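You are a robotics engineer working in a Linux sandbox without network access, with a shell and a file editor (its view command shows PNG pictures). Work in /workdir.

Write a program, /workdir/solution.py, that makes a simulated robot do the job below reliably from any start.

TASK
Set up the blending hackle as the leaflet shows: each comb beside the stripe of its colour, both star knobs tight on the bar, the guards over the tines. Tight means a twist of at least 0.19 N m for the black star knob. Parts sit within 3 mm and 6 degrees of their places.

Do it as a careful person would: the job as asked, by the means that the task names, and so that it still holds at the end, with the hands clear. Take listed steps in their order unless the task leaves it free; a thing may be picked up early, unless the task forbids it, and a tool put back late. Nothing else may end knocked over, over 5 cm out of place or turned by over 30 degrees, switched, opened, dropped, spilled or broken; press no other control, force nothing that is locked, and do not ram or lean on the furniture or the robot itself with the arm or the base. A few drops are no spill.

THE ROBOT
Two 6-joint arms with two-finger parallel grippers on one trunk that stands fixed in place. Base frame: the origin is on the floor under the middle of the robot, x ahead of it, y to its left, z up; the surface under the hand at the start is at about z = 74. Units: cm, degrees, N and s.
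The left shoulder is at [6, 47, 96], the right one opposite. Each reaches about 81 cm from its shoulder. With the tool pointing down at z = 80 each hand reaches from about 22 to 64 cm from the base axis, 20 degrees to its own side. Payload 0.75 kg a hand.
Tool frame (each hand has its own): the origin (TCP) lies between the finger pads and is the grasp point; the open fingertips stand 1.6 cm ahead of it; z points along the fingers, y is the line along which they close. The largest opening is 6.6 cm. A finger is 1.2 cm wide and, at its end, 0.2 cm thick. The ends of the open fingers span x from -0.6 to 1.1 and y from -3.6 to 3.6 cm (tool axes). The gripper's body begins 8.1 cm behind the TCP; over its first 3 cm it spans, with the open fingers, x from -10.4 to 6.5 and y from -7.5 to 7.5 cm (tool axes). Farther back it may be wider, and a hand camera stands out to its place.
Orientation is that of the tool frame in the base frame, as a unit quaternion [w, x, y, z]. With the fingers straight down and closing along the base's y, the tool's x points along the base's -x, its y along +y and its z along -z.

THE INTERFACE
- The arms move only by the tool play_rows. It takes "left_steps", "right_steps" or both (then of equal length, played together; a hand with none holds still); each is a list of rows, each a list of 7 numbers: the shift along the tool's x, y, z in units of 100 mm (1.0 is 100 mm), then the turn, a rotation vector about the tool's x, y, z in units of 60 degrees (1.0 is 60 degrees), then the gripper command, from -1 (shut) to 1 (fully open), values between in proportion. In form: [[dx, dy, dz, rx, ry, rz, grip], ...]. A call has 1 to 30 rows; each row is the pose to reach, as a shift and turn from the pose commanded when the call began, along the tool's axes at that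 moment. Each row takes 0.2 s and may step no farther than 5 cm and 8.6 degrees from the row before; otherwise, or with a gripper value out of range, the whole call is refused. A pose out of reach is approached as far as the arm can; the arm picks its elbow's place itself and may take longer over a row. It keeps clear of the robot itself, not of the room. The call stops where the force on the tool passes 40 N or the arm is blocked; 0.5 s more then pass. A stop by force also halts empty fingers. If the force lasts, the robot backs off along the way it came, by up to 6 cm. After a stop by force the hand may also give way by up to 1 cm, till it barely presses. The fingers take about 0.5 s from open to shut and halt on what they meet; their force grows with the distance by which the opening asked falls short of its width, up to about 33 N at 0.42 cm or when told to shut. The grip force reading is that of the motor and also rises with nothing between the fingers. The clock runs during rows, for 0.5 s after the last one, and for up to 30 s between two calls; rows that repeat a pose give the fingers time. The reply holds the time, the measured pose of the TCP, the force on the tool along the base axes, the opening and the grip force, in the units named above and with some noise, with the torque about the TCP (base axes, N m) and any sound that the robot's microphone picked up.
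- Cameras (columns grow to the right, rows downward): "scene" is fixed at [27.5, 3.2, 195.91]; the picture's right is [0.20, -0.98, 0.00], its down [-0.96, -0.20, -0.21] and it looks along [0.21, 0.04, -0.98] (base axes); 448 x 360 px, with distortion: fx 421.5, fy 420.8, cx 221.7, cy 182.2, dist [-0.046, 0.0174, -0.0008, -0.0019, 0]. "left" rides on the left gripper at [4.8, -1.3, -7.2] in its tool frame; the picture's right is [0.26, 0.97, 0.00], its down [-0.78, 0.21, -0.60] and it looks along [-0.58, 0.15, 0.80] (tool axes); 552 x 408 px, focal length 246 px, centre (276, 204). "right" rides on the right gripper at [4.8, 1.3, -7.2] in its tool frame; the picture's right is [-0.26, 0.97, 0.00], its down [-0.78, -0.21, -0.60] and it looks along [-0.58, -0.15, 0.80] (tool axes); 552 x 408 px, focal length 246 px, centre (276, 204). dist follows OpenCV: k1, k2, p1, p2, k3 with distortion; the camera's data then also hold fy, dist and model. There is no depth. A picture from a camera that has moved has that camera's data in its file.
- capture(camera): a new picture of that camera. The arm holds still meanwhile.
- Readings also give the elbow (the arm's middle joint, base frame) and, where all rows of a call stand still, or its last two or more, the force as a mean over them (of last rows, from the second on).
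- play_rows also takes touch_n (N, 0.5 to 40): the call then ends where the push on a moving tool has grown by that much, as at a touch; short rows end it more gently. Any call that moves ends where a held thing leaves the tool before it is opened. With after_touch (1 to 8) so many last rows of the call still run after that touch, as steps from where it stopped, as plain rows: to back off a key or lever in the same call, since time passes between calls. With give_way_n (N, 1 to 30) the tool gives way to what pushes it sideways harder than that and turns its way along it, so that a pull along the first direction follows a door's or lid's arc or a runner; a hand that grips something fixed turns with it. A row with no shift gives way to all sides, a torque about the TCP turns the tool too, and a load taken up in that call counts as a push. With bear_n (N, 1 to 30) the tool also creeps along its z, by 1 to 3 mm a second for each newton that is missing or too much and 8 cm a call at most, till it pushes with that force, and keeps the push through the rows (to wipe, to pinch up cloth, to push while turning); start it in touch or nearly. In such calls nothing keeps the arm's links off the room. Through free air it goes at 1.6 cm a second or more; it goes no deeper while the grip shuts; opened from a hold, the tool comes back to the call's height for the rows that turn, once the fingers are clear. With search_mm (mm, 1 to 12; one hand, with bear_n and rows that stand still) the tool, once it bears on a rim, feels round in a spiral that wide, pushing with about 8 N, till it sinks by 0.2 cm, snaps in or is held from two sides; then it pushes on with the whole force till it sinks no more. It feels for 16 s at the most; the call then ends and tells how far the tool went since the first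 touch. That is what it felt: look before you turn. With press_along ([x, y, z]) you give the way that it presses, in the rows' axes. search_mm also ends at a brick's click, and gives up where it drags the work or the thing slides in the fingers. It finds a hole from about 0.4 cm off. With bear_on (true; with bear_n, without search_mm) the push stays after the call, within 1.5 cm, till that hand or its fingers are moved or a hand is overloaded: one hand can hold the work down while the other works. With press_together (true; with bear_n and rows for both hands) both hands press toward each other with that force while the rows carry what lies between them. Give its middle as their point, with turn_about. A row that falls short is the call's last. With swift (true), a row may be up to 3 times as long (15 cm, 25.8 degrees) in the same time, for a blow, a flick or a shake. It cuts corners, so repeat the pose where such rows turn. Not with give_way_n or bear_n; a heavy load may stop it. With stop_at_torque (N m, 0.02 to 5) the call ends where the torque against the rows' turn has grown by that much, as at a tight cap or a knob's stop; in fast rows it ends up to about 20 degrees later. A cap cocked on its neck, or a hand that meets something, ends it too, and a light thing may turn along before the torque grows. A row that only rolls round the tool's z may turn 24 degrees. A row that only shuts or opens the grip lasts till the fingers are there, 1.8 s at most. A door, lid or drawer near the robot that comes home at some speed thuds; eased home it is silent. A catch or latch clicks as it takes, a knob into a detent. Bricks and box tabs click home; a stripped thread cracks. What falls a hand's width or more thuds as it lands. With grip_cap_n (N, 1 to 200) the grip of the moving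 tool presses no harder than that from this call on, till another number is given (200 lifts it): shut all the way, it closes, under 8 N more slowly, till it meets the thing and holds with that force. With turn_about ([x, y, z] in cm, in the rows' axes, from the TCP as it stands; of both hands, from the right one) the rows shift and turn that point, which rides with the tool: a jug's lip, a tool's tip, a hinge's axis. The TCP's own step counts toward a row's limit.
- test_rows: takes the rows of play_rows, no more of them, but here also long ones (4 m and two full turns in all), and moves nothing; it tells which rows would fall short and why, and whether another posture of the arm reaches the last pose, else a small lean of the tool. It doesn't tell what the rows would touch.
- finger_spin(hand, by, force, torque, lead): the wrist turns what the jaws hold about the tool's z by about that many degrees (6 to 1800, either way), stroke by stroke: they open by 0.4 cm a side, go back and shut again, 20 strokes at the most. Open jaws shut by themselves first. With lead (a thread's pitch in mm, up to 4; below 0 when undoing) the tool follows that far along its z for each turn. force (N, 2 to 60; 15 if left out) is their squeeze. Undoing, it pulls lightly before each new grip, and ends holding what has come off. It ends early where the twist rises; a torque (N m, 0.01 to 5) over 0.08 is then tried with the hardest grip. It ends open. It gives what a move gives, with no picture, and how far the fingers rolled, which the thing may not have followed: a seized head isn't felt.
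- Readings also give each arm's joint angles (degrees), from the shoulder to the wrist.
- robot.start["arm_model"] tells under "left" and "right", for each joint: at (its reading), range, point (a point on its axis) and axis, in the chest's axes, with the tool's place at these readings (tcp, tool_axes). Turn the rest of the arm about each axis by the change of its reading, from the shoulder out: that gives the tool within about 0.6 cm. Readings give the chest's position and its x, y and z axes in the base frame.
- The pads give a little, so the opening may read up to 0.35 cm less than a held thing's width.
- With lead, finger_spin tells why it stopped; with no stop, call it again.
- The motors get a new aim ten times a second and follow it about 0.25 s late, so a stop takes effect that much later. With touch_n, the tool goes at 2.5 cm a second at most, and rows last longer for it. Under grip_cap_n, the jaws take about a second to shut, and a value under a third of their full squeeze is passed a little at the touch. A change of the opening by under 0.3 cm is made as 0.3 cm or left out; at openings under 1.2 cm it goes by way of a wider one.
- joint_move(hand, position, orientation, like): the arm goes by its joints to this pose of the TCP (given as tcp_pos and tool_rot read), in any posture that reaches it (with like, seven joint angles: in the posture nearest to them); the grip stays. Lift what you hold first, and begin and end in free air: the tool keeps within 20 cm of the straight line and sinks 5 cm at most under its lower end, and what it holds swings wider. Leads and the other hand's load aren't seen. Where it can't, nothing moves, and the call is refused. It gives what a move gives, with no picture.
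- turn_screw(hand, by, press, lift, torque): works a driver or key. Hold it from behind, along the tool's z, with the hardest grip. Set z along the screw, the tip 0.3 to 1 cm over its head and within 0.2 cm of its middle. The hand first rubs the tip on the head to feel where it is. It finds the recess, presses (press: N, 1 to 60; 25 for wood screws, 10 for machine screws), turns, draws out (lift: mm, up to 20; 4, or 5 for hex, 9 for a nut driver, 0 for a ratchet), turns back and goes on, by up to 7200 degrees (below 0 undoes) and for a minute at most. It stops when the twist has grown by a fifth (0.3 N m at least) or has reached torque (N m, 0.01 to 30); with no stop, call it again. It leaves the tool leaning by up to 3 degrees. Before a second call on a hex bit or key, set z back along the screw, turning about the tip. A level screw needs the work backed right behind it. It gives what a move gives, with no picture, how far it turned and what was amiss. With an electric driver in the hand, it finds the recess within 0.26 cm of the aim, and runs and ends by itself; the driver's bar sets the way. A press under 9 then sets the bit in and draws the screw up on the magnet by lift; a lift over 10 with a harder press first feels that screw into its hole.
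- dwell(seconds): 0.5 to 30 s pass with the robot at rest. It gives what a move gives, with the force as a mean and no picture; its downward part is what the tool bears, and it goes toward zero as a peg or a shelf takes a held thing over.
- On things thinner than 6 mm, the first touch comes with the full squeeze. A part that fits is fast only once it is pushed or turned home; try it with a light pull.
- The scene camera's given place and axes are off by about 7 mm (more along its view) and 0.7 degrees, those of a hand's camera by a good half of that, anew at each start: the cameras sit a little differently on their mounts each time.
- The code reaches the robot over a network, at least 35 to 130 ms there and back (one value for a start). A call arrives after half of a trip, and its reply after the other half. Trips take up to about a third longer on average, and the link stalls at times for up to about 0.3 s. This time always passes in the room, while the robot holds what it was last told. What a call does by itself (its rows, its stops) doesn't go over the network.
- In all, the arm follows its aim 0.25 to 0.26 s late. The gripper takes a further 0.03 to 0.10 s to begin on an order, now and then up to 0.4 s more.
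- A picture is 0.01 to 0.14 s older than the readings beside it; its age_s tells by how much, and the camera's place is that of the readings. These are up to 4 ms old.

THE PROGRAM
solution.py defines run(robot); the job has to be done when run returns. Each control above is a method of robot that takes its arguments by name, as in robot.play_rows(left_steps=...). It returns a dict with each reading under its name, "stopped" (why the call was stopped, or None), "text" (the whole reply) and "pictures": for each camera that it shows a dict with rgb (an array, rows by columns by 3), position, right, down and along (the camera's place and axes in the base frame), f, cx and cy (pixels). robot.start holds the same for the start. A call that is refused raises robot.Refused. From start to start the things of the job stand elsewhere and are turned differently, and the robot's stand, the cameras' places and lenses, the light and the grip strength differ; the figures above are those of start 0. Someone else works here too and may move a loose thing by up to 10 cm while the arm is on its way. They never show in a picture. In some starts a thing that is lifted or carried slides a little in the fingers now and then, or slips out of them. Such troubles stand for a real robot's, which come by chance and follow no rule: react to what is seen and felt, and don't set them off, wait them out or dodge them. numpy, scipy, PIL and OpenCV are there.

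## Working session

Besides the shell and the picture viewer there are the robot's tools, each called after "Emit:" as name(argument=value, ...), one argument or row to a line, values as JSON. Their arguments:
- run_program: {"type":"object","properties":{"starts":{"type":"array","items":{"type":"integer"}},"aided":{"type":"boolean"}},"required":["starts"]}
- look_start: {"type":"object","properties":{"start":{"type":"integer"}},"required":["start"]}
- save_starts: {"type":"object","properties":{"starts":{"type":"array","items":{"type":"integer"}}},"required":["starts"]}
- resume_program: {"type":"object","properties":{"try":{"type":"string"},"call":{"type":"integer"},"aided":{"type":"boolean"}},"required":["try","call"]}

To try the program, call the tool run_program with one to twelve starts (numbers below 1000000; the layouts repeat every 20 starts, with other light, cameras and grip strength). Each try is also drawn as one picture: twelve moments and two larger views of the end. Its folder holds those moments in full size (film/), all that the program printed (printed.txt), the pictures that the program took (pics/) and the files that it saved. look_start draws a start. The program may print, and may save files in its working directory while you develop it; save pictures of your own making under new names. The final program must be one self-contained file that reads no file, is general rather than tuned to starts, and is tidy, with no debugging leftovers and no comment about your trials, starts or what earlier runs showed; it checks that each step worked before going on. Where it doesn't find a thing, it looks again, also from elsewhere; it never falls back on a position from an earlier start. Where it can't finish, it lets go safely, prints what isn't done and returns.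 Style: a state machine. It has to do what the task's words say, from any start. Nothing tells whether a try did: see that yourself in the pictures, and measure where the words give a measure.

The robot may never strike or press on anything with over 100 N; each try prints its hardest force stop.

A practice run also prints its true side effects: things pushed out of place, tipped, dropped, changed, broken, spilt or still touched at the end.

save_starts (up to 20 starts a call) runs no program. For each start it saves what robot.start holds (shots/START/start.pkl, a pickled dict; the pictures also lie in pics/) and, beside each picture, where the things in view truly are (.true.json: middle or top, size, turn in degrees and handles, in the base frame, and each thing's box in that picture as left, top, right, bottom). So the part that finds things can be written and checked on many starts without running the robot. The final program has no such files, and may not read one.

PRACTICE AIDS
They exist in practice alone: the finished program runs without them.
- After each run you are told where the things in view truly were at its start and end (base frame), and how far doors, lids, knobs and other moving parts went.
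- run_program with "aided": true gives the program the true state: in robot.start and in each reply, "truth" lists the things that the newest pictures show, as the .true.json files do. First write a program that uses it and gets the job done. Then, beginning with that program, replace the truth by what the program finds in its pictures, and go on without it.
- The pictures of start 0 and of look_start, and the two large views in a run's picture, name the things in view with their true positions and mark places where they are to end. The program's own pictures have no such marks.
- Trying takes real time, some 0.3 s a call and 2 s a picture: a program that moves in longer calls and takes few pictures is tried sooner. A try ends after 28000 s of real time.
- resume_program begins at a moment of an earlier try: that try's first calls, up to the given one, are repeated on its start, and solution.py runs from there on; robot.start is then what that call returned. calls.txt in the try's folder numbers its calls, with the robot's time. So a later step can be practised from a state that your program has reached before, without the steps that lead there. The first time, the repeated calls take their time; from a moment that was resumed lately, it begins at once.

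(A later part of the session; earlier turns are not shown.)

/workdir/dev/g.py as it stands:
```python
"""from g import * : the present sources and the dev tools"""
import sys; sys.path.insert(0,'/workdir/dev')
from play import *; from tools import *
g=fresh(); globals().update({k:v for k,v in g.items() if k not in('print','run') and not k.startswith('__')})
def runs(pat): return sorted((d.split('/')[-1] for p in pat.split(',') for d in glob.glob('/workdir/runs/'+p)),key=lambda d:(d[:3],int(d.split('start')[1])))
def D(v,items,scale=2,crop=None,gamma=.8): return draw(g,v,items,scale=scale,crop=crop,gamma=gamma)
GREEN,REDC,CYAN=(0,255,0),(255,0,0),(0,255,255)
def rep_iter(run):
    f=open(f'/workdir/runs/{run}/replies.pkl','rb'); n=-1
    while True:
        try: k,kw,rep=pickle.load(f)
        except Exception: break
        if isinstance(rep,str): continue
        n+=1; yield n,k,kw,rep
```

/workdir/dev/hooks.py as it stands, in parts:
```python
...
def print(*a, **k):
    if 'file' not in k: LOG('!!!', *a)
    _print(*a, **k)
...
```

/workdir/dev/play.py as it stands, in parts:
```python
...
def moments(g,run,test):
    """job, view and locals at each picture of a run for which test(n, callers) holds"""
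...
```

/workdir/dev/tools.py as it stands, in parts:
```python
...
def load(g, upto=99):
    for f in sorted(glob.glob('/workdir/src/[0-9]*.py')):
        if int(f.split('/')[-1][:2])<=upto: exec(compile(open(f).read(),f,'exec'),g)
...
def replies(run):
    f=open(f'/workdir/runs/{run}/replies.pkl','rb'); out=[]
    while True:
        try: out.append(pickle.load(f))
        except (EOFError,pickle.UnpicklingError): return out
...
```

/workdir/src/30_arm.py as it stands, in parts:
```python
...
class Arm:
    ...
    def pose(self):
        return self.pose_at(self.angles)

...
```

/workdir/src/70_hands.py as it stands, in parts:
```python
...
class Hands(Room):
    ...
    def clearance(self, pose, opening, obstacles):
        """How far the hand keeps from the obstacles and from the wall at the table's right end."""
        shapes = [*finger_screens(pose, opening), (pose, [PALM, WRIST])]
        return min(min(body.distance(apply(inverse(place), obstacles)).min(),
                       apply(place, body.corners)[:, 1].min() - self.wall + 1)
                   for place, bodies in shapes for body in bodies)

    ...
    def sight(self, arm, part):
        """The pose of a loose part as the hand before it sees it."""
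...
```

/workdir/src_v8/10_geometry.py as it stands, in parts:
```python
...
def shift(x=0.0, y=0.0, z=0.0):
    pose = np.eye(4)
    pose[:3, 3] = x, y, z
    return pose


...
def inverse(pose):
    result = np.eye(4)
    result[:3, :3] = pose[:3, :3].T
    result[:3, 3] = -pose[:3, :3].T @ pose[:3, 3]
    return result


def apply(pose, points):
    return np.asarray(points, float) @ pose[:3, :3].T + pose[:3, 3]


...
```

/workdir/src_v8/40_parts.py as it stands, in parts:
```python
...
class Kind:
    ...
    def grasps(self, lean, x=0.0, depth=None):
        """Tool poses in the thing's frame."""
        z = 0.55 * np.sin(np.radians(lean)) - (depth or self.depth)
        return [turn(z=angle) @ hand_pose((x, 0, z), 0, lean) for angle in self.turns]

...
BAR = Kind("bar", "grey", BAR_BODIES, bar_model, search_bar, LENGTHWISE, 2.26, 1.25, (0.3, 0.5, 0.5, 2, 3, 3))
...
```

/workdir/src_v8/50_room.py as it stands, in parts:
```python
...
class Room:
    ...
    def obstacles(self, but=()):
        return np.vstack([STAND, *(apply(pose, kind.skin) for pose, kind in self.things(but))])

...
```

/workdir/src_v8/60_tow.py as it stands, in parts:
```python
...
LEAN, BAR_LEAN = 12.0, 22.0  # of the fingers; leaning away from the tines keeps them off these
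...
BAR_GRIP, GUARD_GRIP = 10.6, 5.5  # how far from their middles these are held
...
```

View /workdir/runs/041_start507/film.png

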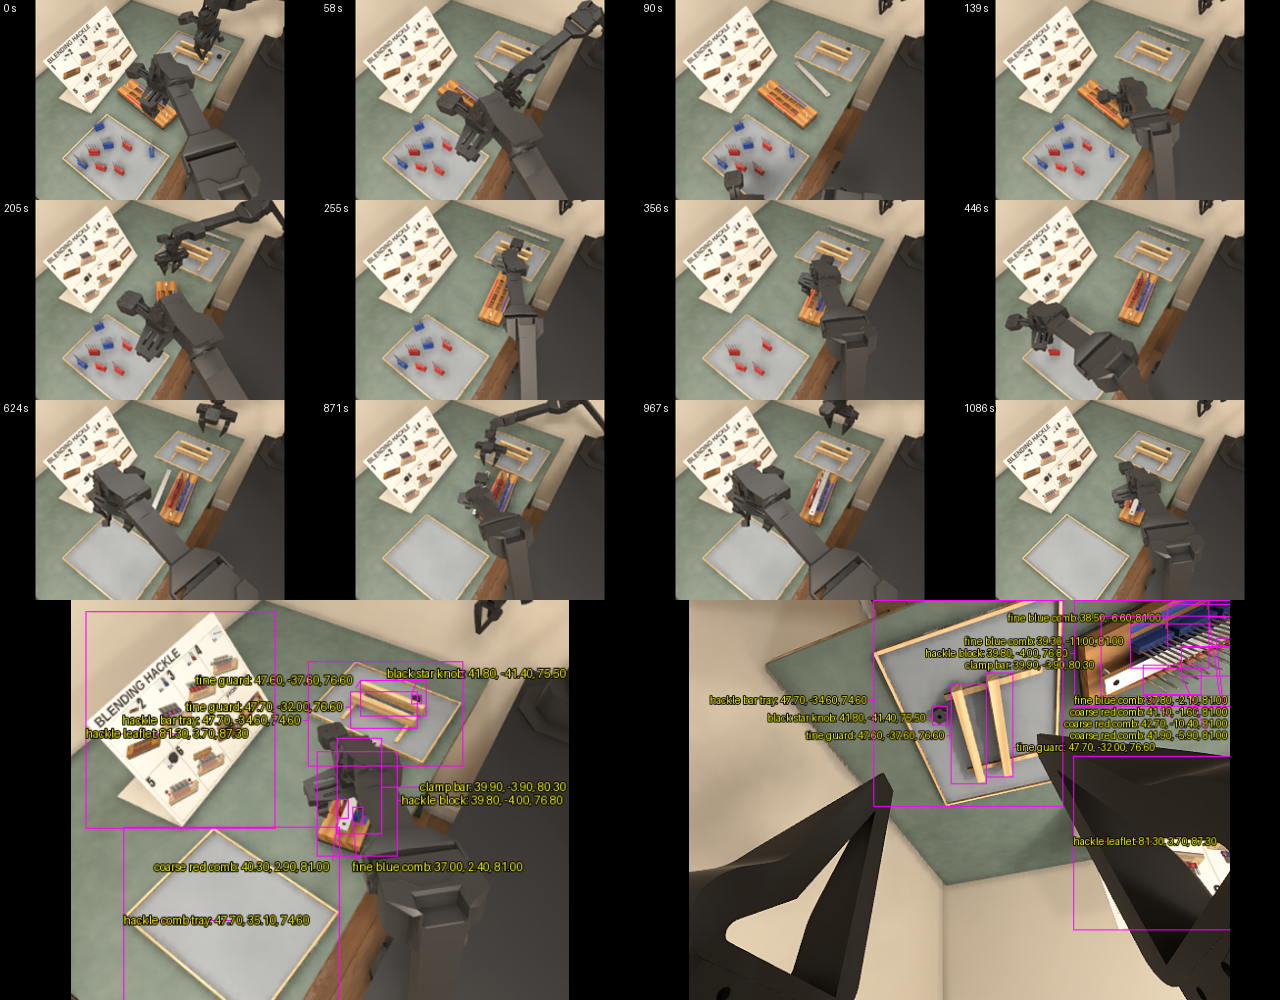

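```bash
cd /workdir && grep -E "^===|see_block|see_tray|PULL|!!!" runs/041_start507/log.txt | grep -v CHOOSE | sed 's/  */ /g; s/surprise 0//; s/ real.*//; s/tilt 0//; s/see_//;s/share//' | cut -c1-120 | awk '/=== BAR #411/{exit} 1' | awk 'NR<62 || /===/ || NR%3==0' | head -120; sed -n '/^class Calibration/,$p' src/30_arm.py
```

```text
=== CALIBRATE #0 t0
=== SURVEY #0 t0
 tray #3l  0.89 n 234 [45.84 33.23 74.74] yaw -4 tilt 4 surprise -1
 tray #4r  0.85 n 273 [ 48.87 -36.03 76.27] yaw -1 tilt 3 surprise -1
 tray #6l  0.96 n 305 [47.97 36.13 75.53] yaw -4 tilt 1 surprise -1
 block #6l  0.97 n 298 [51.4 7.97 77.6 ] yaw 169   resid [-0.07 0.22 -0.22 0.61 0.27 0.34]
 tray #7r  0.78 n 233 [ 47.75 -34.94 74.84] yaw -2 tilt 1 surprise -1
 block #7r  0.81 n 208 [51.26 7.66 77.6 ] yaw 169   resid [ 0. -0.43 -0.28 -0.1 0.12 0.27]
 tray #9l  0.91 n 212 [47.43 36.13 75.41] yaw -4  surprise -1
 block #9l  1.00 n 380 [51.53 7.59 77.6 ] yaw 169   resid [-0.02 0.03 -0.11 0.51 0.12 0.07]
 tray #10r  0.89 n 220 [ 46.76 -33.49 75.29] yaw 0 tilt 1 surprise -1
 block #10r  0.84 n 265 [51.64 7.69 77.6 ] yaw 169   resid [ 0.03 -0.45 -0.35 -0.55 -0.2 0.28]
 block #12l  1.00 n 431 [51.62 7.71 77.6 ] yaw 169   resid [-0.01 0. -0.06 0.42 0.1 0.04]
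 block #15r  0.86 n 269 [51.69 7.78 77.6 ] yaw 169   resid [-0.1 -0.25 -0.32 -0.67 0.18 -0.13]
=== STAGE #16 t22
=== STAGE #29 t64
=== TOW #45 t98
=== TOW #59 t125
 block #62l  0.99 n 290 [51.73 7.75 77.6 ] yaw 169   resid [-0. 0.01 0.02 0.35 0.06 -0.08]
 block #74l  1.00 n 498 [48.8 10.92 77.6 ] yaw 160   resid [-0. -0. 0.01 0.74 0.06 -0. ]
 pull PULL [ 1. 1. 120. 6.] lean 0 gone 5.6
=== TOW #74 t153
 block #76l  0.94 n 130 [48.81 10.9 77.6 ] yaw 159   resid [ 0.01 -0. 0.05 0.21 -0.31 -0.1 ]
 block #94l  0.98 n 449 [42.01 5.26 77.6 ] yaw 124   resid [ 0. -0. 0.05 -0.61 -0.06 -0. ]
 pull PULL [ 1. -1. 225. 16.] lean 34 gone 16.2
=== TOW #94 t184
 block #97r  0.72 n 304 [40.13 4.99 77.6 ] yaw 125   resid [-0.01 0. 0.11 2.03 -1.2 0.07]
 pull PULL [ -1. -1. 210. 12.] lean 12 gone -1.0
=== TOW #97 t195
 block #99r  0.97 n 153 [40.18 5.21 77.6 ] yaw 125   resid [ 0.09 -0.02 0.02 0.19 -1.2 -0.15]
 block #115r  0.98 n 401 [38.57 -2.69 77.6 ] yaw 101   resid [ 0.01 -0. -0.12 -0.21 -0.25 -0.01]
 pull PULL [ -1. -1. 240. 12.] lean 8 gone 11.9
=== TOW #115 t229
=== COMB #115 t229
 block #125l  1.00 n 135 [40.85 -2.99 77.6 ] yaw 100   resid [ 0. 0.02 0.1 0.41 -0.27 0.1 ]
 block #127l  0.95 n 203 [40.82 -3.01 77.6 ] yaw 100   resid [-0.01 0.02 0.01 0.06 0.1 0.05]
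 block #129l  0.93 n 208 [40.84 -3. 77.6 ] yaw 100   resid [ 0.01 -0.01 0.01 0.71 0.19 0.03]
 block #131l  0.96 n 213 [40.83 -2.99 77.6 ] yaw 100   resid [ 0.01 -0. 0.01 -0.12 -0.01 -0.05]
 block #133l  0.94 n 204 [40.84 -2.98 77.6 ] yaw 100   resid [ 0.02 -0. 0.01 0.49 0.08 0.04]
 block #135l  0.94 n 211 [40.83 -2.99 77.6 ] yaw 100   resid [-0.02 0.01 -0.02 -0.24 -0.03 0. ]
 block #139l  0.95 n 209 [40.84 -2.98 77.6 ] yaw 100   resid [ 0.02 -0.02 0.02 -0.12 -0.03 0. ]
 block #141l  0.95 n 212 [40.83 -2.99 77.6 ] yaw 100   resid [-0.01 0.03 0.02 0.52 0.07 0.11]
 block #143l  0.94 n 205 [40.84 -2.98 77.6 ] yaw 100   resid [ 0.01 -0.04 -0.01 -0.14 0.01 -0.06]
 block #145l  0.93 n 212 [40.84 -2.98 77.6 ] yaw 100   resid [ 0. 0.01 0.01 -0.18 -0.12 -0.01]
 block #150l  1.00 n 288 [40.84 -2.98 77.6 ] yaw 100   resid [-0. 0. 0.01 0.17 0.02 -0.03]
=== COMB #150 t271
 block #159l  0.99 n 222 [40.83 -2.98 77.6 ] yaw 100   resid [ 0.01 0.01 -0. 0.27 0.05 -0.01]
 block #161l  1.00 n 325 [40.82 -3. 77.6 ] yaw 100   resid [-0.02 0.03 -0. 0.05 0. 0.04]
 block #163l  0.99 n 325 [40.81 -3. 77.6 ] yaw 100   resid [ 0.01 0.02 0.03 -0.34 -0.24 0.13]
 block #168l  0.96 n 467 [40.81 -3.01 77.6 ] yaw 100   resid [-0. 0.01 0.01 0.11 0.09 -0. ]
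=== COMB #168 t299
 block #177l  0.99 n 327 [40.8 -3.01 77.6 ] yaw 100   resid [ 0.02 0.01 -0. 0.32 -0.03 -0.04]
 block #179l  0.97 n 336 [40.79 -3.01 77.6 ] yaw 100   resid [ 0.01 0.02 -0. -0.32 -0.08 -0.05]
 block #181l  0.97 n 334 [40.79 -3.01 77.6 ] yaw 100   resid [-0. 0. -0. -0.54 -0.05 0.01]
 block #186l  0.96 n 534 [40.79 -3. 77.6 ] yaw 100   resid [0.02 0. 0.03 0.39 0.13 0.06]
=== COMB #186 t327
 block #196l  1.00 n 266 [40.78 -3.01 77.6 ] yaw 100   resid [-0. 0.01 0.03 0.4 0.15 0.06]
 block #198l  0.98 n 259 [40.77 -3.01 77.6 ] yaw 100   resid [-0. 0.02 0.03 0.07 0.32 0.04]
 block #200l  0.99 n 238 [40.77 -3.02 77.6 ] yaw 100   resid [-0.01 0.01 0.04 0.24 0.4 -0.02]
 block #205l  0.98 n 509 [40.77 -3.02 77.6 ] yaw 100   resid [-0.01 -0.01 -0.01 0.21 0.13 0.03]
=== COMB #205 t356
 block #216l  0.92 n 69 [40.77 -3.05 77.6 ] yaw 100   resid [-0.08 0.02 -0.06 -0.18 -0.25 0.13]
=== COMB #223 t384
 block #237l  0.95 n 140 [40.77 -3.06 77.6 ] yaw 100   resid [-0.03 -0.01 -0.1 -0.16 0.55 -0.08]
=== COMB #242 t413
 block #251l  1.00 n 221 [40.77 -3.06 77.6 ] yaw 100   resid [ 0.01 -0. -0.03 0.55 0.08 -0.07]
 block #260l  0.97 n 394 [40.75 -3.04 77.6 ] yaw 100   resid [ 0.01 0. -0.02 0.14 0.13 0.04]
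=== COMB #260 t440
 block #271l  0.99 n 182 [40.74 -3.05 77.6 ] yaw 100   resid [-0. -0.01 -0.01 0.38 0.18 0.05]
 block #280l  0.98 n 387 [40.74 -3.05 77.6 ] yaw 100   resid [-0. 0. 0.03 0.16 0.42 0. ]
=== BAR #280 t468
=== RECOVER #291 t492
=== SURVEY #297 t504
 tray #301r  0.94 n 247 [ 47.06 -33.3 75.28] yaw 0  surprise -1
 tray #304r  0.74 n 226 [ 47.17 -33.26 75.49] yaw 0  surprise -1
 block #306l  0.84 n 151 [40.61 -3.22 77.6 ] yaw 100   resid [-0.5 0.01 -0.3 5.76 1.57 0.18]
 block #309l  0.88 n 253 [40.74 -3.15 77.6 ] yaw 100   resid [-0.02 -0. -0.07 0.89 0.41 -0.02]
 block #318r  0.99 n 360 [38.58 -2.76 77.6 ] yaw 100   resid [ 0.02 -0.03 -0.01 -0.41 -0.74 0.09]
 block #324r  0.98 n 180 [38.57 -2.82 77.6 ] yaw 100   resid [ 0.02 0.04 -0.05 -0.18 -0.25 -0.03]
=== BAR #324 t546
=== BAR #337 t577
 block #348l  0.00 n 0 NONE
=== RECOVER #348 t592
=== SURVEY #355 t604
 tray #361l  0.97 n 302 [47.66 36.06 75.32] yaw -4  surprise -1
 block #362r  0.90 n 128 [38.62 -2.86 77.6 ] yaw 100   resid [ 0.48 -0.07 -0.35 -0.99 -0.37 0.11]
 tray #365r  0.90 n 260 [ 46.96 -33.22 75.37] yaw 0  surprise -1
 block #370r  0.90 n 276 [38.54 -2.73 77.6 ] yaw 101   resid [ 0.03 -0. -0.13 -1.82 -0.78 0.04]
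 block #378r  0.97 n 381 [38.54 -2.77 77.6 ] yaw 101   resid [-0.02 0.01 -0.01 0.47 -0.16 -0.01]
!!! survey: the block is not where it was
=== RECOVER #384 t654
=== SURVEY #384 t654
 tray #387l  0.93 n 314 [47.73 36.07 75.33] yaw -4  surprise -1
 block #390l  0.94 n 131 [40.55 -3.19 77.6 ] yaw 100   resid [-0.16 0.04 -0.11 0.63 0.47 -0.05]
 tray #393l  1.00 n 228 [47.67 36.06 75.41] yaw -4  surprise -1
 block #394r  0.92 n 236 [38.52 -2.82 77.6 ] yaw 100   resid [ 0.04 -0.01 -0.08 0.55 -0.23 0.03]
 block #403r  0.97 n 332 [38.49 -2.77 77.6 ] yaw 101   resid [-0.02 0.01 -0.04 0.04 -0.17 -0.06]
 block #409r  0.99 n 311 [38.53 -2.79 77.6 ] yaw 101   resid [-0.01 -0.01 -0.01 -0.21 -0.44 0.07]
class Calibration:
    """A Kalman filter over both arms' error models and the places of the things that lie flat on the table."""

    def __init__(self, arms):
        self.arms = arms
        self.values = np.zeros(2 * len(ERROR_SIGMA))
        self.covariance = np.diag(np.tile(ERROR_SIGMA, 2) ** 2)
        self.marks = {}

    def add(self, name, pose):
        """Starts a landmark anew near this pose."""
        if name not in self.marks:
            self.marks[name] = len(self.values), pose[2, 3]
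            self.values, self.covariance = np.pad(self.values, (0, 3)), np.pad(self.covariance, (0, 3))
        own = slice(self.marks[name][0], self.marks[name][0] + 3)
        self.values[own] = pose[0, 3], pose[1, 3], yaw_of(pose)
        self.covariance[own], self.covariance[:, own] = 0, 0
        self.covariance[own, own] = np.diag([10.0, 10.0, 20.0]) ** 2

    def loosen(self, name, cm, degrees):
        """Allows for a landmark having crept."""
        own = self.marks[name][0] + np.arange(3)
        self.covariance[own, own] += np.square([cm, cm, degrees])

    def place(self, name, values=None):
        first, height = self.marks[name]
        x, y, yaw = (self.values if values is None else values)[first:first + 3]
        return flat(x, y, height, yaw)

    def update(self, name, view, fit):
        """Takes in a sighting of a landmark, and puts the view's camera where the new model has it."""
        arm, size = view.arm, len(ERROR_SIGMA)
        seen = inverse(view.pose) @ fit.pose
        own = size * self.arms.index(arm) + np.arange(size)
        used = np.r_[own, self.marks[name][0] + np.arange(3)]
        noise = 4 * fit.covariance + np.diag([0.1, 0.1, 0.15, 0.8, 0.8, 0.3]) ** 2

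        def misfit(values):
            return difference(self.place(name, values), arm.pose_at(view.angles, values[own]) @ arm.mount @ seen)

        for fresh in (False, True):
            values = self.values
            for _ in range(2):
                slopes, now = np.zeros((6, len(values))), misfit(values)
                slopes[:, used] = np.array([misfit(values + 1e-3 * step) - now
                                            for step in np.eye(len(values))[used]]).T * 1e3
                surprise = now + slopes @ (self.values - values)
                weight = np.linalg.inv(slopes @ self.covariance @ slopes.T + noise)
                gain = self.covariance @ slopes.T @ weight
                values = self.values - gain @ surprise
            if surprise @ weight @ surprise < 30:
                self.values, self.covariance = values, self.covariance - gain @ slopes @ self.covariance
                break
            if not fresh:
                self.add(name, flat(*fit.pose[:2, 3], self.marks[name][1], yaw_of(fit.pose)))
        for number, each in enumerate(self.arms):
            each.errors = self.values[size * number:size * (number + 1)].copy()
        view.move_to(arm.pose_at(view.angles) @ arm.mount)
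        return view.pose @ seen
```

```bash
cd /workdir && cat > dev/calls.py <<'E'
"""calls.py RUN hand first last : the readings of some calls"""
import sys,pickle
run,h,a,b=sys.argv[1],sys.argv[2],int(sys.argv[3]),int(sys.argv[4]); h={'l':'left','r':'right'}[h]
f=open(f'/workdir/runs/{run}/replies.pkl','rb'); n=-1
while n<b:
    try: k,kw,rep=pickle.load(f)
    except Exception: break
    if isinstance(rep,str): continue
    n+=1
    if n>=a and h+'_tcp_pos' in rep:
        extra=[l for l in rep['text'].split('\n') if not l.startswith(('left_','right_','clock','chest'))]
        print(n,k[:4],len(kw.get(h+'_steps',[])),'t%.1f'%rep['clock'],rep[h+'_tcp_pos'],'F',rep[h+'_contact_force'],'J',rep[h+'_joint angles'],'w',rep[h+'_grip_width'],' '.join(extra)[:200])
E
python dev/calls.py 041_start507 r 287 293; python dev/calls.py 041_start507 r 331 333
for r in 501 510; do echo "## $r"; grep -B7 -A1 "something is" runs/041_start$r/log.txt | sed 's/  */ /g; s/surprise 0//' | cut -c1-150; done
for d in runs/04[01]_*; do echo -n "$(basename $d | cut -c10-) "; grep -A1 "sight #[0-9]*r .* bar" $d/log.txt | grep "sight #[0-9]*l" | sed -E 's/.*off \[ *(\S+) +(\S+) +(\S+) .*/(\1 \2)/' | tr '\n' ' '; done
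```

```text
287 play 5 t481.1 [47.48, -55.33, 78.65] F [3.9, -0.6, -7.8] J [-12.3, 24.2, 0.0, 115.9, 5.0, 24.4, -18.7] w 2.24 right joints allow a turn about the tool's z of: [190.0, -150.0]
289 play 30 t488.0 [32.79, -4.96, 82.49] F [1.6, 1.5, 1.6] J [55.0, 31.1, 0.0, 92.8, 8.8, 43.9, -43.9] w 2.24 right joints allow a turn about the tool's z of: [220.0, -130.0]
290 play 5 t489.5 [33.13, -4.54, 78.59] F [-4.3, -6.0, 23.3] J [54.9, 35.5, 0.0, 94.1, 10.6, 36.5, -47.3] w 2.24 right joints allow a turn about the tool's z of: [220.0, -120.0]
291 play 7 t491.5 [32.44, -5.62, 83.02] F [0.6, 0.2, -8.6] J [54.8, 30.3, 0.0, 92.8, 8.8, 46.7, -43.9] w 2.24 right joints allow a turn about the tool's z of: [210.0, -130.0]
292 play 30 t498.1 [47.36, -54.91, 79.24] F [2.3, -0.5, 2.1] J [-12.3, 22.9, 0.0, 116.9, 7.6, 24.3, -20.7] w 2.24 right joints allow a turn about the tool's z of: [190.0, -150.0]
293 play 3 t499.2 [47.37, -54.86, 77.91] F [-0.2, 0.6, 2.9] J [-12.2, 25.0, 0.0, 117.0, 8.2, 22.3, -21.5] w 2.24 right joints allow a turn about the tool's z of: [200.0, -150.0]
332 play 30 t571.7 [50.68, -4.31, 82.73] F [2.3, 2.2, 0.7] J [40.5, 58.2, 0.0, 40.8, 10.5, 71.3, -62.6] w 2.24 right joints allow a turn about the tool's z of: [230.0, -110.0]
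333 play 5 t573.3 [50.64, -4.35, 76.98] F [-3.5, -3.3, 1.9] J [40.5, 63.6, 0.0, 41.0, 10.7, 66.7, -63.7] w 2.24 right joints allow a turn about the tool's z of: [230.0, -110.0]
## 501
 #517 t932 l rows 6 tip [40.21 13.34 79.7 ] miss [-0.02 0.04 -0.24] lean 12 w 3.46 F [8.6, -7.4, -3.3] 
 see_block #518l share 0.99 n 218 [36.74 1.61 77.6 ] yaw -107 tilt 0  resid [-0. -0.01 0.01 -0.03 -0.11 0.14]
 fit_seated #518l KNOB 0.90 97 z 0.09
 #519 grip l 0.0 -> 2.52 32.9
 #521 t941 l rows 32 tip [41.11 13.98 79.7 ] miss [ 0.87 0.67 -0.23] lean 12 w 2.21 F [-2.9, 6.2, 0.8] push [-7.29 3.32 5.7 ] twist 0.20
 #522 grip l 3.4 -> 3.41 0.0
 tighten #518l share 0.90 n 97 TIGHT height 0.10
!!! tighten: something is in the left hand's way
=== RECOVER #524 t948 real 1305
## 510
=== BAR #395 t674 real 758
 #396 t687 r rows 25 tip [ 53.42 -17.59 79.21] miss [ 0.05 -0.14 0.09] lean 22 w 3.97 F [2.0, 1.1, 4.0] 
 #396 t687 l rows 18 tip [48.93 6.74 79.28] miss [0.07 0.03 0.16] lean 22 w 4.03 F [2.4, -1.9, 3.8] 
 sight #397r share 0.96 n 161 bar [51.49 -5.25 75.14] yaw 102 tilt 1 off [ 0.05 -0.39 -0.85 -1.35 -0.29 1.72]
 sight #398l share 0.90 n 149 bar [51.49 -5.49 75.35] yaw 102 tilt 1 off [-0.19 -0.34 -0.64 0.54 0.95 1.59]
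 #399 grip r 3.7 -> 3.65 0.1
 #399 grip l 3.7 -> 3.65 0.0
!!! bar: something is in the left hand's way
=== RECOVER #401 t693 real 773
--
=== BAR #430 t744 real 823
 #431 t756 r rows 25 tip [ 53.46 -18.44 79.55] miss [-0.13 -0.09 -0.05] lean 22 w 3.97 F [-0.8, 0.4, 4.0] 
 #431 t756 l rows 18 tip [48.43 5.75 79.6 ] miss [-0.12 0.06 0. ] lean 22 w 4.0 F [3.1, -1.4, 2.6] 
 sight #432r share 0.95 n 151 bar [51.44 -5.25 75.15] yaw 102 tilt 1 off [ 0.98 -0.58 -1.32 -0.72 -0.23 0.53]
 sight #433l share 0.81 n 133 bar [51.64 -6.17 75.14] yaw 102 tilt 1 off [ 0.04 -0.59 -1.33 -0.04 1.25 0.19]
 #434 grip r 3.7 -> 3.65 0.1
 #434 grip l 3.7 -> 3.71 0.1
!!! bar: something is in the left hand's way
=== RECOVER #436 t762 real 837
400 (0.04 -0.01) 405 (-0.75 -0.04) (-0.26 -0.28) (-0.35 -0.27) 406 (-0.22 0.) 407 (0.3 -0.) 408 (-0.85 0.03) 409 (-0.2 0.09) 411 (-0.26 -0.03) 412 (0.12 -0.05) 413 (-0.57 0.02) 416 (-0.26 -0.1) 418 419 (-0.5 0.12) 500 (-0.03 0.03) 501 (1.39 -6.32) (0.08 0.02) 502 (0.25 -0.1) 503 (-0.34 -0.04) 504 (-0.07 0.07) 505 (-0.52 -0.04) 506 (-0.14 -0.05) 507 (-1.52 -2.13) (-1.43 -2.06) (-1.53 -2.09) (-1.35 -2.06) 510 (-0.03 0.) (-0.19 -0.34) (0.04 -0.59) (-0.16 -0.4) 514 (-0.91 0.07) 517 (-0.7 0.14) 518 (0.2 -0.02) 
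```

```bash
cd /workdir && for r in 510 514; do echo "## $r"; grep -E "^===|!!!|sight|STOP|SOUND" runs/041_start$r/log.txt | grep -v "CHOOSE\|=== COMB\|comb\|TOW\|stop_at_torque" | sed 's/  */ /g; s/ real.*//' | cut -c1-130 | head -$([ $r = 510 ] && echo 60 || echo 24); done; cat tmp/f5.py
```

```text
## 510
=== CALIBRATE #0 t0
=== SURVEY #0 t0
=== STAGE #16 t23
 sight #19r share 0.47 n 35 knob [ 47.72 -46.83 75.66] yaw -145 tilt 46 off [ 0.36 -0.27 -0.63 -8.02 -68.35 163.69]
!!! stage: the knob is not where it was
=== RECOVER #19 t45
=== SURVEY #19 t45
=== STAGE #40 t83
 sight #42r share 0.53 n 38 knob [ 47.65 -46.83 75.58] yaw -92 tilt 46 off [ 0.25 -0.26 -0.76 31.64 45.18 -112.14]
!!! stage: the knob is not where it was
=== RECOVER #42 t103
=== SURVEY #42 t103
=== BAR #343 t580
 sight #346r share 0.97 n 66 bar [ 54.5 -24.24 76.49] yaw 175 tilt 0 off [ 0.32 -0.21 -0.14 -0.18 -0.13 -0.82]
=== BAR #357 t608
 sight #359r share 0.97 n 165 bar [51.15 -4.42 75.29] yaw 102 tilt 0 off [ 0.12 -0.03 -0.07 -0.03 0.11 -0.18]
 sight #360l share 0.89 n 149 bar [51.15 -4.57 75.41] yaw 102 tilt 1 off [-0.03 0. 0.05 0.52 1.45 -0.5 ]
!!! bar: the fingers did not get the bar
=== RECOVER #364 t619
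=== SURVEY #366 t622
=== BAR #395 t674
 sight #397r share 0.96 n 161 bar [51.49 -5.25 75.14] yaw 102 tilt 1 off [ 0.05 -0.39 -0.85 -1.35 -0.29 1.72]
 sight #398l share 0.90 n 149 bar [51.49 -5.49 75.35] yaw 102 tilt 1 off [-0.19 -0.34 -0.64 0.54 0.95 1.59]
!!! bar: something is in the left hand's way
=== RECOVER #401 t693
=== SURVEY #401 t693
=== BAR #430 t744
 sight #432r share 0.95 n 151 bar [51.44 -5.25 75.15] yaw 102 tilt 1 off [ 0.98 -0.58 -1.32 -0.72 -0.23 0.53]
 sight #433l share 0.81 n 133 bar [51.64 -6.17 75.14] yaw 102 tilt 1 off [ 0.04 -0.59 -1.33 -0.04 1.25 0.19]
!!! bar: something is in the left hand's way
=== RECOVER #436 t762
=== SURVEY #436 t762
=== BAR #463 t811
 sight #465r share 0.96 n 164 bar [51.44 -5.26 75.14] yaw 102 tilt 2 off [ 0.1 -0.42 -0.78 -1.49 -0.26 1.74]
 sight #466l share 0.92 n 151 bar [51.47 -5.52 75.39] yaw 102 tilt 1 off [-0.16 -0.4 -0.53 0.71 1.02 1.49]
=== STAGE #514 t878
 sight #516r share 0.47 n 35 knob [ 47.55 -46.83 75.61] yaw -144 tilt 47 off [ -0.18 0.2 -0.38 -45.11 -19.48 58.94]
!!! stage: the knob is not where it was
=== RECOVER #516 t889
=== SURVEY #516 t889
=== STAGE #540 t935
 sight #543r share 0.67 n 41 knob [ 47.24 -46.71 75.82] yaw -104 tilt 48 off [ -0.92 -0.59 -0.55 42.6 52.67 -152.64]
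!!! stage: the knob lies otherwise than it seemed
=== STAGE #543 t952
 sight #545r share 0.64 n 45 knob [ 47.59 -46.74 76.17] yaw 87 tilt 46 off [ 0.24 -0.12 0.42 -0.05 1.3 10.59]
=== STAGE #556 t988
 sight #559l share 0.96 n 71 knob [52.7 1.78 75.78] yaw -129 tilt 1 off [-0.06 -0.08 -0.19 -0.2 0.01 2.06]
=== KNOB #570 t1022
 sight #572l share 1.00 n 74 knob [40.28 51.84 75.73] yaw -120 tilt 0 off [-0. 0.04 0.08 0.14 -0.09 0.11]
=== TIGHTEN #596 t1063
=== KNOB #769 t1449
 sight #772r share 0.82 n 68 knob [ 59.53 -43.47 76.4 ] yaw 67 tilt 0 off [-0.31 -0.07 0.61 0.37 0.05 58.91]
=== TIGHTEN #799 t1502
=== GUARD #968 t1921
 sight #970r share 0.99 n 148 guard [ 53.74 -35.74 77.82] yaw 175 tilt 1 off [ 0.19 -0.72 0.21 -0.67 -0.07 -0.75]
=== GUARD #998 t1961
 sight #1000r share 0.99 n 149 guard [ 54.23 -30.32 77.75] yaw 175 tilt 1 off [-0.09 -0.06 -0.21 -0.86 0.3 -0.22]
=== ADJUST #1028 t2002
=== ADJUST #1042 t2018
=== INSPECT #1054 t2032
## 514
=== CALIBRATE #0 t0
=== SURVEY #0 t0
=== STAGE #16 t23
 sight #19r share 0.91 n 67 knob [ 33.44 -47.89 76.23] yaw -0 tilt 1 off [ 0.09 0.06 -0.25 -0.32 0.65 1.31]
=== STAGE #30 t65
 sight #33l share 0.83 n 54 knob [28.42 1.86 74.62] yaw 166 tilt 180 off [ -0.15 -0.12 -1.45 -89.04 -156.03 -0.26]
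!!! stage: the knob lies otherwise than it seemed
=== STAGE #33 t74
 sight #35l share 0.86 n 60 knob [28.27 1.82 74.68] yaw -14 tilt 179 off [ 0.14 -0.07 -0.06 -0.18 1.33 179.68]
 sight #37l share 0.94 n 65 knob [28.37 1.9 74.68] yaw 166 tilt 179 off [-0.08 0.1 0.01 0.09 -1.14 -0.21]
 sight #39l share 0.84 n 61 knob [28.34 1.68 75.63] yaw 44 tilt 1 off [ -0.03 -0.21 -0.96 -85.67 -155.69 -0.59]
!!! stage: the knob lies otherwise than it seemed
=== BAR #282 t458
 sight #285r share 0.92 n 84 bar [ 44.83 -31.49 76.25] yaw 5 tilt 0 off [ 0.65 -0.05 -0.16 -0.16 -0.18 0.08]
=== BAR #295 t482
 sight #297r share 0.92 n 168 bar [46.01 -7.48 75.45] yaw 85 tilt 1 off [-0.81 0.13 0.13 0.56 -0.71 -0.33]
 sight #298l share 0.84 n 135 bar [46.07 -7.58 75.36] yaw 85 tilt 1 off [-0.91 0.07 0.04 1.09 0.91 -0.51]
=== STAGE #349 t546
 sight #352l share 0.57 n 47 knob [28.33 2.01 75.87] yaw 46 tilt 1 off [ 0.22 0.25 0.24 0.17 -0.55 1.93]
#362 STOP play_rows {} clock: 576.6
!!! stage: the left arm was stopped: stopped in row 1 (left hand): the force on the tool passed its limit at 46 N (the readings ar
=== RECOVER #362 t577
=== SURVEY #364 t579
=== KNOB #388 t619
import sys; sys.path.insert(0,'/workdir/dev')
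from g import *
ims=[]; N=[int(a) for a in sys.argv[2:]]
for j,v,loc in moments(g,sys.argv[1],lambda n,c:n in N):
    ims.append(np.clip(v.rgb,0,255).astype('u1')[::-1,::-1][60:,60:500].copy())
sheet(ims,3)
```

```bash
cd /workdir && python tmp/f5.py 041_start510 19 42 545 360 398 466 && awk '/=== BAR #357/,/=== SURVEY #366/' runs/041_start510/log.txt | sed 's/  */ /g' | cut -c1-150; python dev/calls.py 041_start510 l 399 401;  python dev/calls.py 041_start510 l 434 436; awk '/=== BAR #463/,/see_held/' runs/041_start510/log.txt | sed 's/  */ /g' | cut -c1-150
```

```text
=== BAR #357 t608 real 689
 #358 t613 r rows 13 tip [ 53.81 -16.46 78.87] miss [0.08 0.1 0.39] lean 22 w 3.97 F [2.3, 1.2, 3.1] 
 #358 t613 l rows 18 tip [48.6 7.78 78.42] miss [ 0.08 0.33 -0.08] lean 22 w 3.97 F [-0.5, -0.4, 2.7] 
 sight #359r share 0.97 n 165 bar [51.15 -4.42 75.29] yaw 102 tilt 0 off [ 0.12 -0.03 -0.07 -0.03 0.11 -0.18]
 sight #360l share 0.89 n 149 bar [51.15 -4.57 75.41] yaw 102 tilt 1 off [-0.03 0. 0.05 0.52 1.45 -0.5 ]
 #361 grip r 3.7 -> 3.65 0.0
 #361 grip l 3.7 -> 3.65 0.1
 #362 t616 r rows 7 tip [ 53.3 -14.92 74.36] miss [-0.07 -0.13 0.1 ] lean 22 w 3.71 F [-12.8, -7.7, 5.3] 
 #362 t616 l rows 7 tip [49.9 5.97 75.43] miss [0.91 0.2 1.19] lean 24 w 3.71 F [-6.3, 8.0, 14.3] 
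 #363 t618 r rows 2 tip [ 53.39 -14.85 74.34] miss [ 0.02 -0.07 0.08] lean 22 w 3.71 F [-11.5, -6.3, 5.5] 
 #363 t618 l rows 5 tip [49.95 5.84 75.44] miss [0.96 0.06 1.2 ] lean 25 w 3.68 F [-0.9, 6.3, 22.9] 
 #364 grip r 0.0 -> 2.27 21.3
 #364 grip l 0.0 -> 0.0 16.2
!!! bar: the fingers did not get the bar
=== RECOVER #364 t619 real 700
 #365 grip l 1.4 -> 1.34 0.1
 #366 grip r 3.7 -> 3.62 0.1
=== SURVEY #366 t622 real 704
399 play 2 t688.6 [48.32, 7.17, 80.46] F [3.7, -2.7, 2.7] J [38.6, 46.4, 0.0, 69.8, 17.9, 49.8, -52.5] w 3.65 left joints allow a turn about the tool's z of: [120.0, -220.0] right joints allow a turn about the tool's z of: [260.0, -80.0]
400 play 7 t690.6 [50.44, 5.56, 78.35] F [-4.4, 10.8, 23.5] J [38.3, 51.8, 0.0, 64.3, 20.1, 46.4, -51.3] w 3.65 left joints allow a turn about the tool's z of: [120.0, -220.0] right joints allow a turn about the tool's z of: [260.0, -80.0]
401 play 7 t692.7 [48.06, 6.5, 78.34] F [10.7, -9.8, -5.5] J [39.2, 49.2, 0.0, 68.7, 18.7, 48.4, -52.2] w 3.65 left joints allow a turn about the tool's z of: [120.0, -220.0] right joints allow a turn about the tool's z of: [260.0, -80.0]
434 play 2 t757.8 [47.96, 6.11, 81.0] F [3.0, -2.9, 2.3] J [39.9, 46.4, 0.0, 68.5, 16.9, 50.3, -49.6] w 3.71 left joints allow a turn about the tool's z of: [120.0, -220.0] right joints allow a turn about the tool's z of: [260.0, -80.0]
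435 play 8 t760.0 [51.25, 5.18, 79.25] F [-3.5, 10.2, 29.0] J [38.2, 51.9, 0.0, 62.6, 19.5, 46.6, -50.1] w 3.71 left joints allow a turn about the tool's z of: [120.0, -220.0] right joints allow a turn about the tool's z of: [260.0, -80.0]
436 play 7 t762.1 [49.47, 5.25, 79.06] F [9.1, -5.6, 2.5] J [39.4, 51.0, 0.0, 64.1, 18.3, 48.9, -49.5] w 3.71 left joints allow a turn about the tool's z of: [120.0, -220.0] right joints allow a turn about the tool's z of: [260.0, -80.0]
=== BAR #463 t811 real 885
 #464 t822 r rows 25 tip [ 53.27 -17.36 79.14] miss [-0.03 0.15 0.1 ] lean 22 w 3.97 F [2.0, -0.6, 3.6] 
 #464 t822 l rows 18 tip [48.7 6.68 78.99] miss [-0.09 0.04 -0.06] lean 22 w 4.0 F [0.2, 0.1, 2.8] 
 sight #465r share 0.96 n 164 bar [51.44 -5.26 75.14] yaw 102 tilt 2 off [ 0.1 -0.42 -0.78 -1.49 -0.26 1.74]
 sight #466l share 0.92 n 151 bar [51.47 -5.52 75.39] yaw 102 tilt 1 off [-0.16 -0.4 -0.53 0.71 1.02 1.49]
 #467 grip r 3.7 -> 3.65 0.0
 #467 grip l 3.7 -> 3.71 0.2
 #468 t826 r rows 7 tip [ 53.69 -15.67 74.39] miss [-0.04 -0.06 0.12] lean 22 w 3.74 F [-10.0, -6.3, 7.8] 
 #468 t826 l rows 7 tip [49.44 5.04 74.25] miss [0.19 0.21 0. ] lean 23 w 3.68 F [-7.6, 6.1, 6.4] 
 #469 grip r 0.0 -> 2.27 20.9
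 #469 grip l 0.0 -> 2.27 21.9
 #470 t828 r rows 5 tip [ 53.61 -15.56 76.84] miss [-0.07 0.11 -0.53] lean 22 w 2.27 F [1.8, 1.8, -7.2] 
 #470 t828 l rows 5 tip [49.49 5.09 76.69] miss [-0. 0.11 -0.54] lean 23 w 2.27 F [7.7, -5.9, -7.4] 
 see_held #471r share 0.90 n 177 bar moved [-0.14 -0.1 0.12 1.01 0.28 -0.5 ]
```

View /workdir/tmp/a.png

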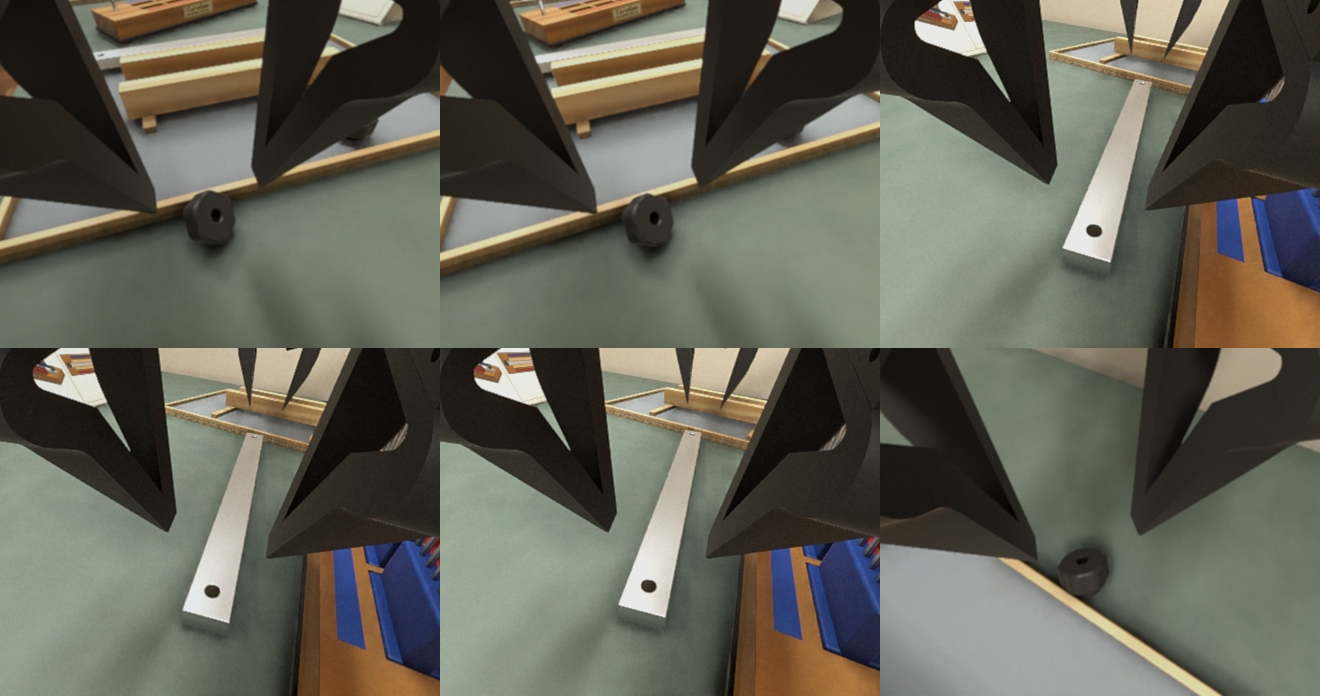

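View /workdir/runs/041_start510/film.png

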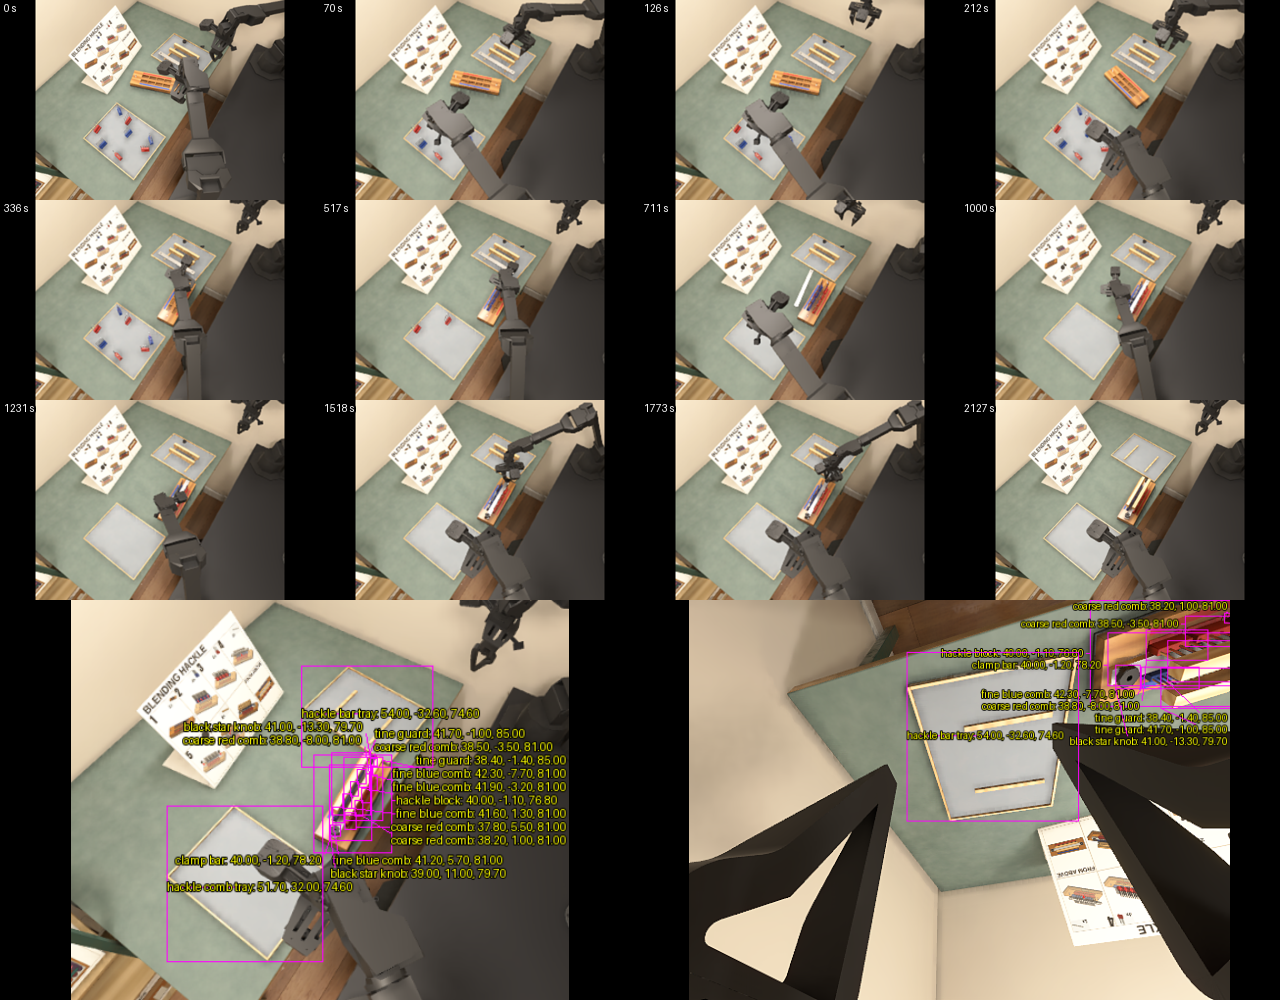

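```bash
cd /workdir && grep -n "RELAY\b" src/*.py | head; cat src/60_tow.py | sed -n 1,92p | cut -c1-140 | head -60; cat > tmp/b2.py <<'E'
import sys; sys.path.insert(0,'/workdir/dev')
from g import *
for run in runs('040*,041*'):
  out=[]
  for j,v,loc in moments(g,run,lambda n,c:c[0]=='sight' and 'bar' in c and 'pass_on' not in c):
    p=loc['part']; arm=v.arm
    try: pose=j.sight(type('A',(),{'view':lambda s:v})(),p)
    except Exception as e: continue
    gr=BAR.grasps(BAR_LEAN,-BAR_GRIP)[int(arm is j.left)]
    ob=j.obstacles([p]); rel=apply(inverse(j.block),(pose@gr)[:3,3])
    out.append('%d%s %.1f|%.1f'%(v.n,arm.name[0],min(j.clearance(shift(z=z)@pose@gr,3.7,ob) for z in(0,1.5,3)),abs(rel[1])))
  print(run[-3:],'edge %.1f block %.1f'%(j.edge,j.block[0,3]),' '.join(out))
E
python tmp/b2.py
```

```text
src/60_tow.py:9:RELAY = 10.8  # how far behind the block's middle the hands pass things to each other
src/60_tow.py:33:        outline, relay = centre[:, None] + axis[:, None] * self.OUTLINE, centre - 1j * RELAY * axis
src/90_job.py:184:        return along @ shift(0, -RELAY, TABLE - BLOCK_TOP + kind.height)


# ------------------------------------------------------------------ planning the block's way

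SAFE = 87.8  # a hand and what it holds clear everything above this height
LEAN, BAR_LEAN = 12.0, 22.0  # of the fingers; leaning away from the tines keeps them off these
STROKE = 38.0  # a knob is turned from this far before the block's axis to this far past it
BAR_GRIP, GUARD_GRIP = 10.6, 5.5  # how far from their middles these are held
RELAY = 10.8  # how far behind the block's middle the hands pass things to each other


class Tow:
    """Plans the pulls on the block's studs that bring it to where both arms can work on it.

    Level points and directions are complex numbers here."""

    STEP, SWING = 2.0, 25.0  # cm of a step; how far from the pulled stud the block pivots
    OUTLINE = np.r_[np.add.outer(np.linspace(-14.7, 14.7, 25), [5j, -5j]).ravel(),
                    np.add.outer(np.linspace(-5j, 5j, 9), [14.7, -14.7]).ravel()]

    def __init__(self, room, but=()):
        self.room, self.gap = room, room.open_ground([BLOCK, *but])

    @staticmethod
    def overreach(arm, tips, z, heading, lean=LEAN):
        back, up = (HAND + TIPS[2, 3]) * np.array([np.sin(np.radians(lean)), np.cos(np.radians(lean))])
        return np.hypot(np.abs(tips - back * heading - complex(*arm.shoulder[:2])), z + up - arm.shoulder[2]) - 58.5

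    def fault(self, centre, axis):
        """By how many cm the block misses a good place for the work."""
        left, right = self.room.arms
        axis = np.where(axis.imag < 0, -axis, axis)
        outline, relay = centre[:, None] + axis[:, None] * self.OUTLINE, centre - 1j * RELAY * axis
        faults = [self.room.front + 1.2 - outline.real.min(1), 1.2 - self.gap(outline).min(1),
                  self.overreach(right, relay, TABLE, axis, 28),
                  self.overreach(left, relay + BAR_GRIP * axis, SAFE, -axis, BAR_LEAN),
                  self.overreach(right, relay - BAR_GRIP * axis, SAFE, axis, BAR_LEAN)]
        for side in (1, -1):
            row, stroke = centre + side * 1j * POCKET_Y * axis, np.exp(side * 1j * np.radians(STROKE))
            faults += [self.overreach(left, row + POCKET_X[0] * axis, BLOCK_TOP + 7, -axis, 30),
                       self.overreach(right, row - GUARD_GRIP * axis, SAFE + 1.5, axis),
                       self.overreach(left, centre + STUD_X * axis, BLOCK_TOP + 4, -axis * stroke),
                       self.overreach(right, centre - STUD_X * axis, BLOCK_TOP + 4, axis * stroke)]
        return np.linalg.norm(np.maximum(faults, 0), axis=0)

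    def plan(self):
        """The fault that the best series of pulls leaves, and its first pull: arm, stud, heading, length."""
        block, edge = self.room.block, self.room.front
        centre, axis = np.array([complex(*block[:2, 3])]), np.array([complex(*block[:2, 0])])
        outline = centre + axis * self.OUTLINE
        least_gap = min(self.gap(outline).min() - 0.25, 0.3)
        front, rear = min(outline.real.min(), edge) - 0.3, max(outline.real.max() + 0.3, edge + WORK_DEPTH)
        pulls = np.array(list(itertools.product((1, -1), (1, -1), range(0, 360, 15))))
        cost, first = np.zeros(1), np.zeros((1, 4))
        fault = self.fault(centre, axis)[0]
        best = 3 * fault, fault, None
        for depth in range(5 if fault > 0.9 else 0):
            spare = min(depth, 1)  # later pulls keep off the limits, so that they are still possible in their turn
            node, pull = np.divmod(np.arange(len(centre) * len(pulls)), len(pulls))
            state, reached = (centre[node], axis[node], cost[node] + 1, first[node], pulls[pull]), []
400 edge 32.4 block 39.0 414r 3.7|13.0 415l 3.6|13.1
405 edge 27.4 block 39.8 272r 1.2|10.8 273l 1.3|11.0 308r 1.3|10.7 309l 0.8|11.0 348r 1.3|10.5 349l 1.3|11.2
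406 edge 21.6 block 36.0 267r 1.4|10.7 268l 0.8|10.7
407 edge 27.1 block 36.9 409r 1.2|10.4 410l 1.2|10.4
408 edge 31.9 block 41.3 384r 1.0|10.8 385l 1.4|10.7
409 edge 22.4 block 36.9 295r 1.6|10.9 296l 1.7|11.0
411 edge 17.6 block 34.1 243r 1.3|10.7 244l 1.5|10.9
412 edge 21.6 block 35.7 266r 0.8|10.2 267l 1.0|10.2
413 edge 27.1 block 37.2 301r 1.5|10.8 302l 1.6|10.9
416 edge 26.9 block 39.3 288r 1.7|10.8 289l 1.7|11.1
418 edge 26.9 block 39.3 
419 edge 26.9 block 37.1 289r 1.3|10.7 290l 1.6|10.9
500 edge 32.4 block 39.6 290r 1.5|10.7 291l 1.4|11.0
501 edge 22.6 block 37.0 282r 4.1|17.4 283l 4.3|18.3 298r 1.3|10.8 299l 1.4|10.8
502 edge 31.6 block 41.3 360r 1.5|11.0 361l 1.4|10.8
503 edge 27.1 block 41.3 273r 1.3|11.0 274l 1.7|11.1
504 edge 26.6 block 36.6 268r 1.3|10.6 269l 1.4|10.8
505 edge 27.4 block 38.3 284r 1.4|10.9 285l 1.8|11.0
506 edge 21.4 block 36.0 270r 1.6|10.9 271l 1.6|11.1
507 edge 27.6 block 38.5 339r 1.1|10.5 340l 2.3|12.8 413r 0.7|10.4 414l 0.9|11.2 456r 0.8|10.7 457l 0.6|10.7 506r 0.2|10.5 507l 0.5|10.2
510 edge 32.4 block 40.2 359r 1.8|12.2 360l -0.4|9.3 397r 1.2|12.5 398l -0.3|9.5 432r 1.2|12.5 433l -0.3|9.6 465r 1.2|12.5 466l -0.2|9.5
514 edge 22.1 block 35.3 297r 1.4|10.7 298l 1.6|10.9
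517 edge 32.4 block 39.3 697r 1.2|11.1 698l 1.5|11.1
518 edge 31.9 block 39.8 321r 1.3|10.9 322l 1.5|10.9
```

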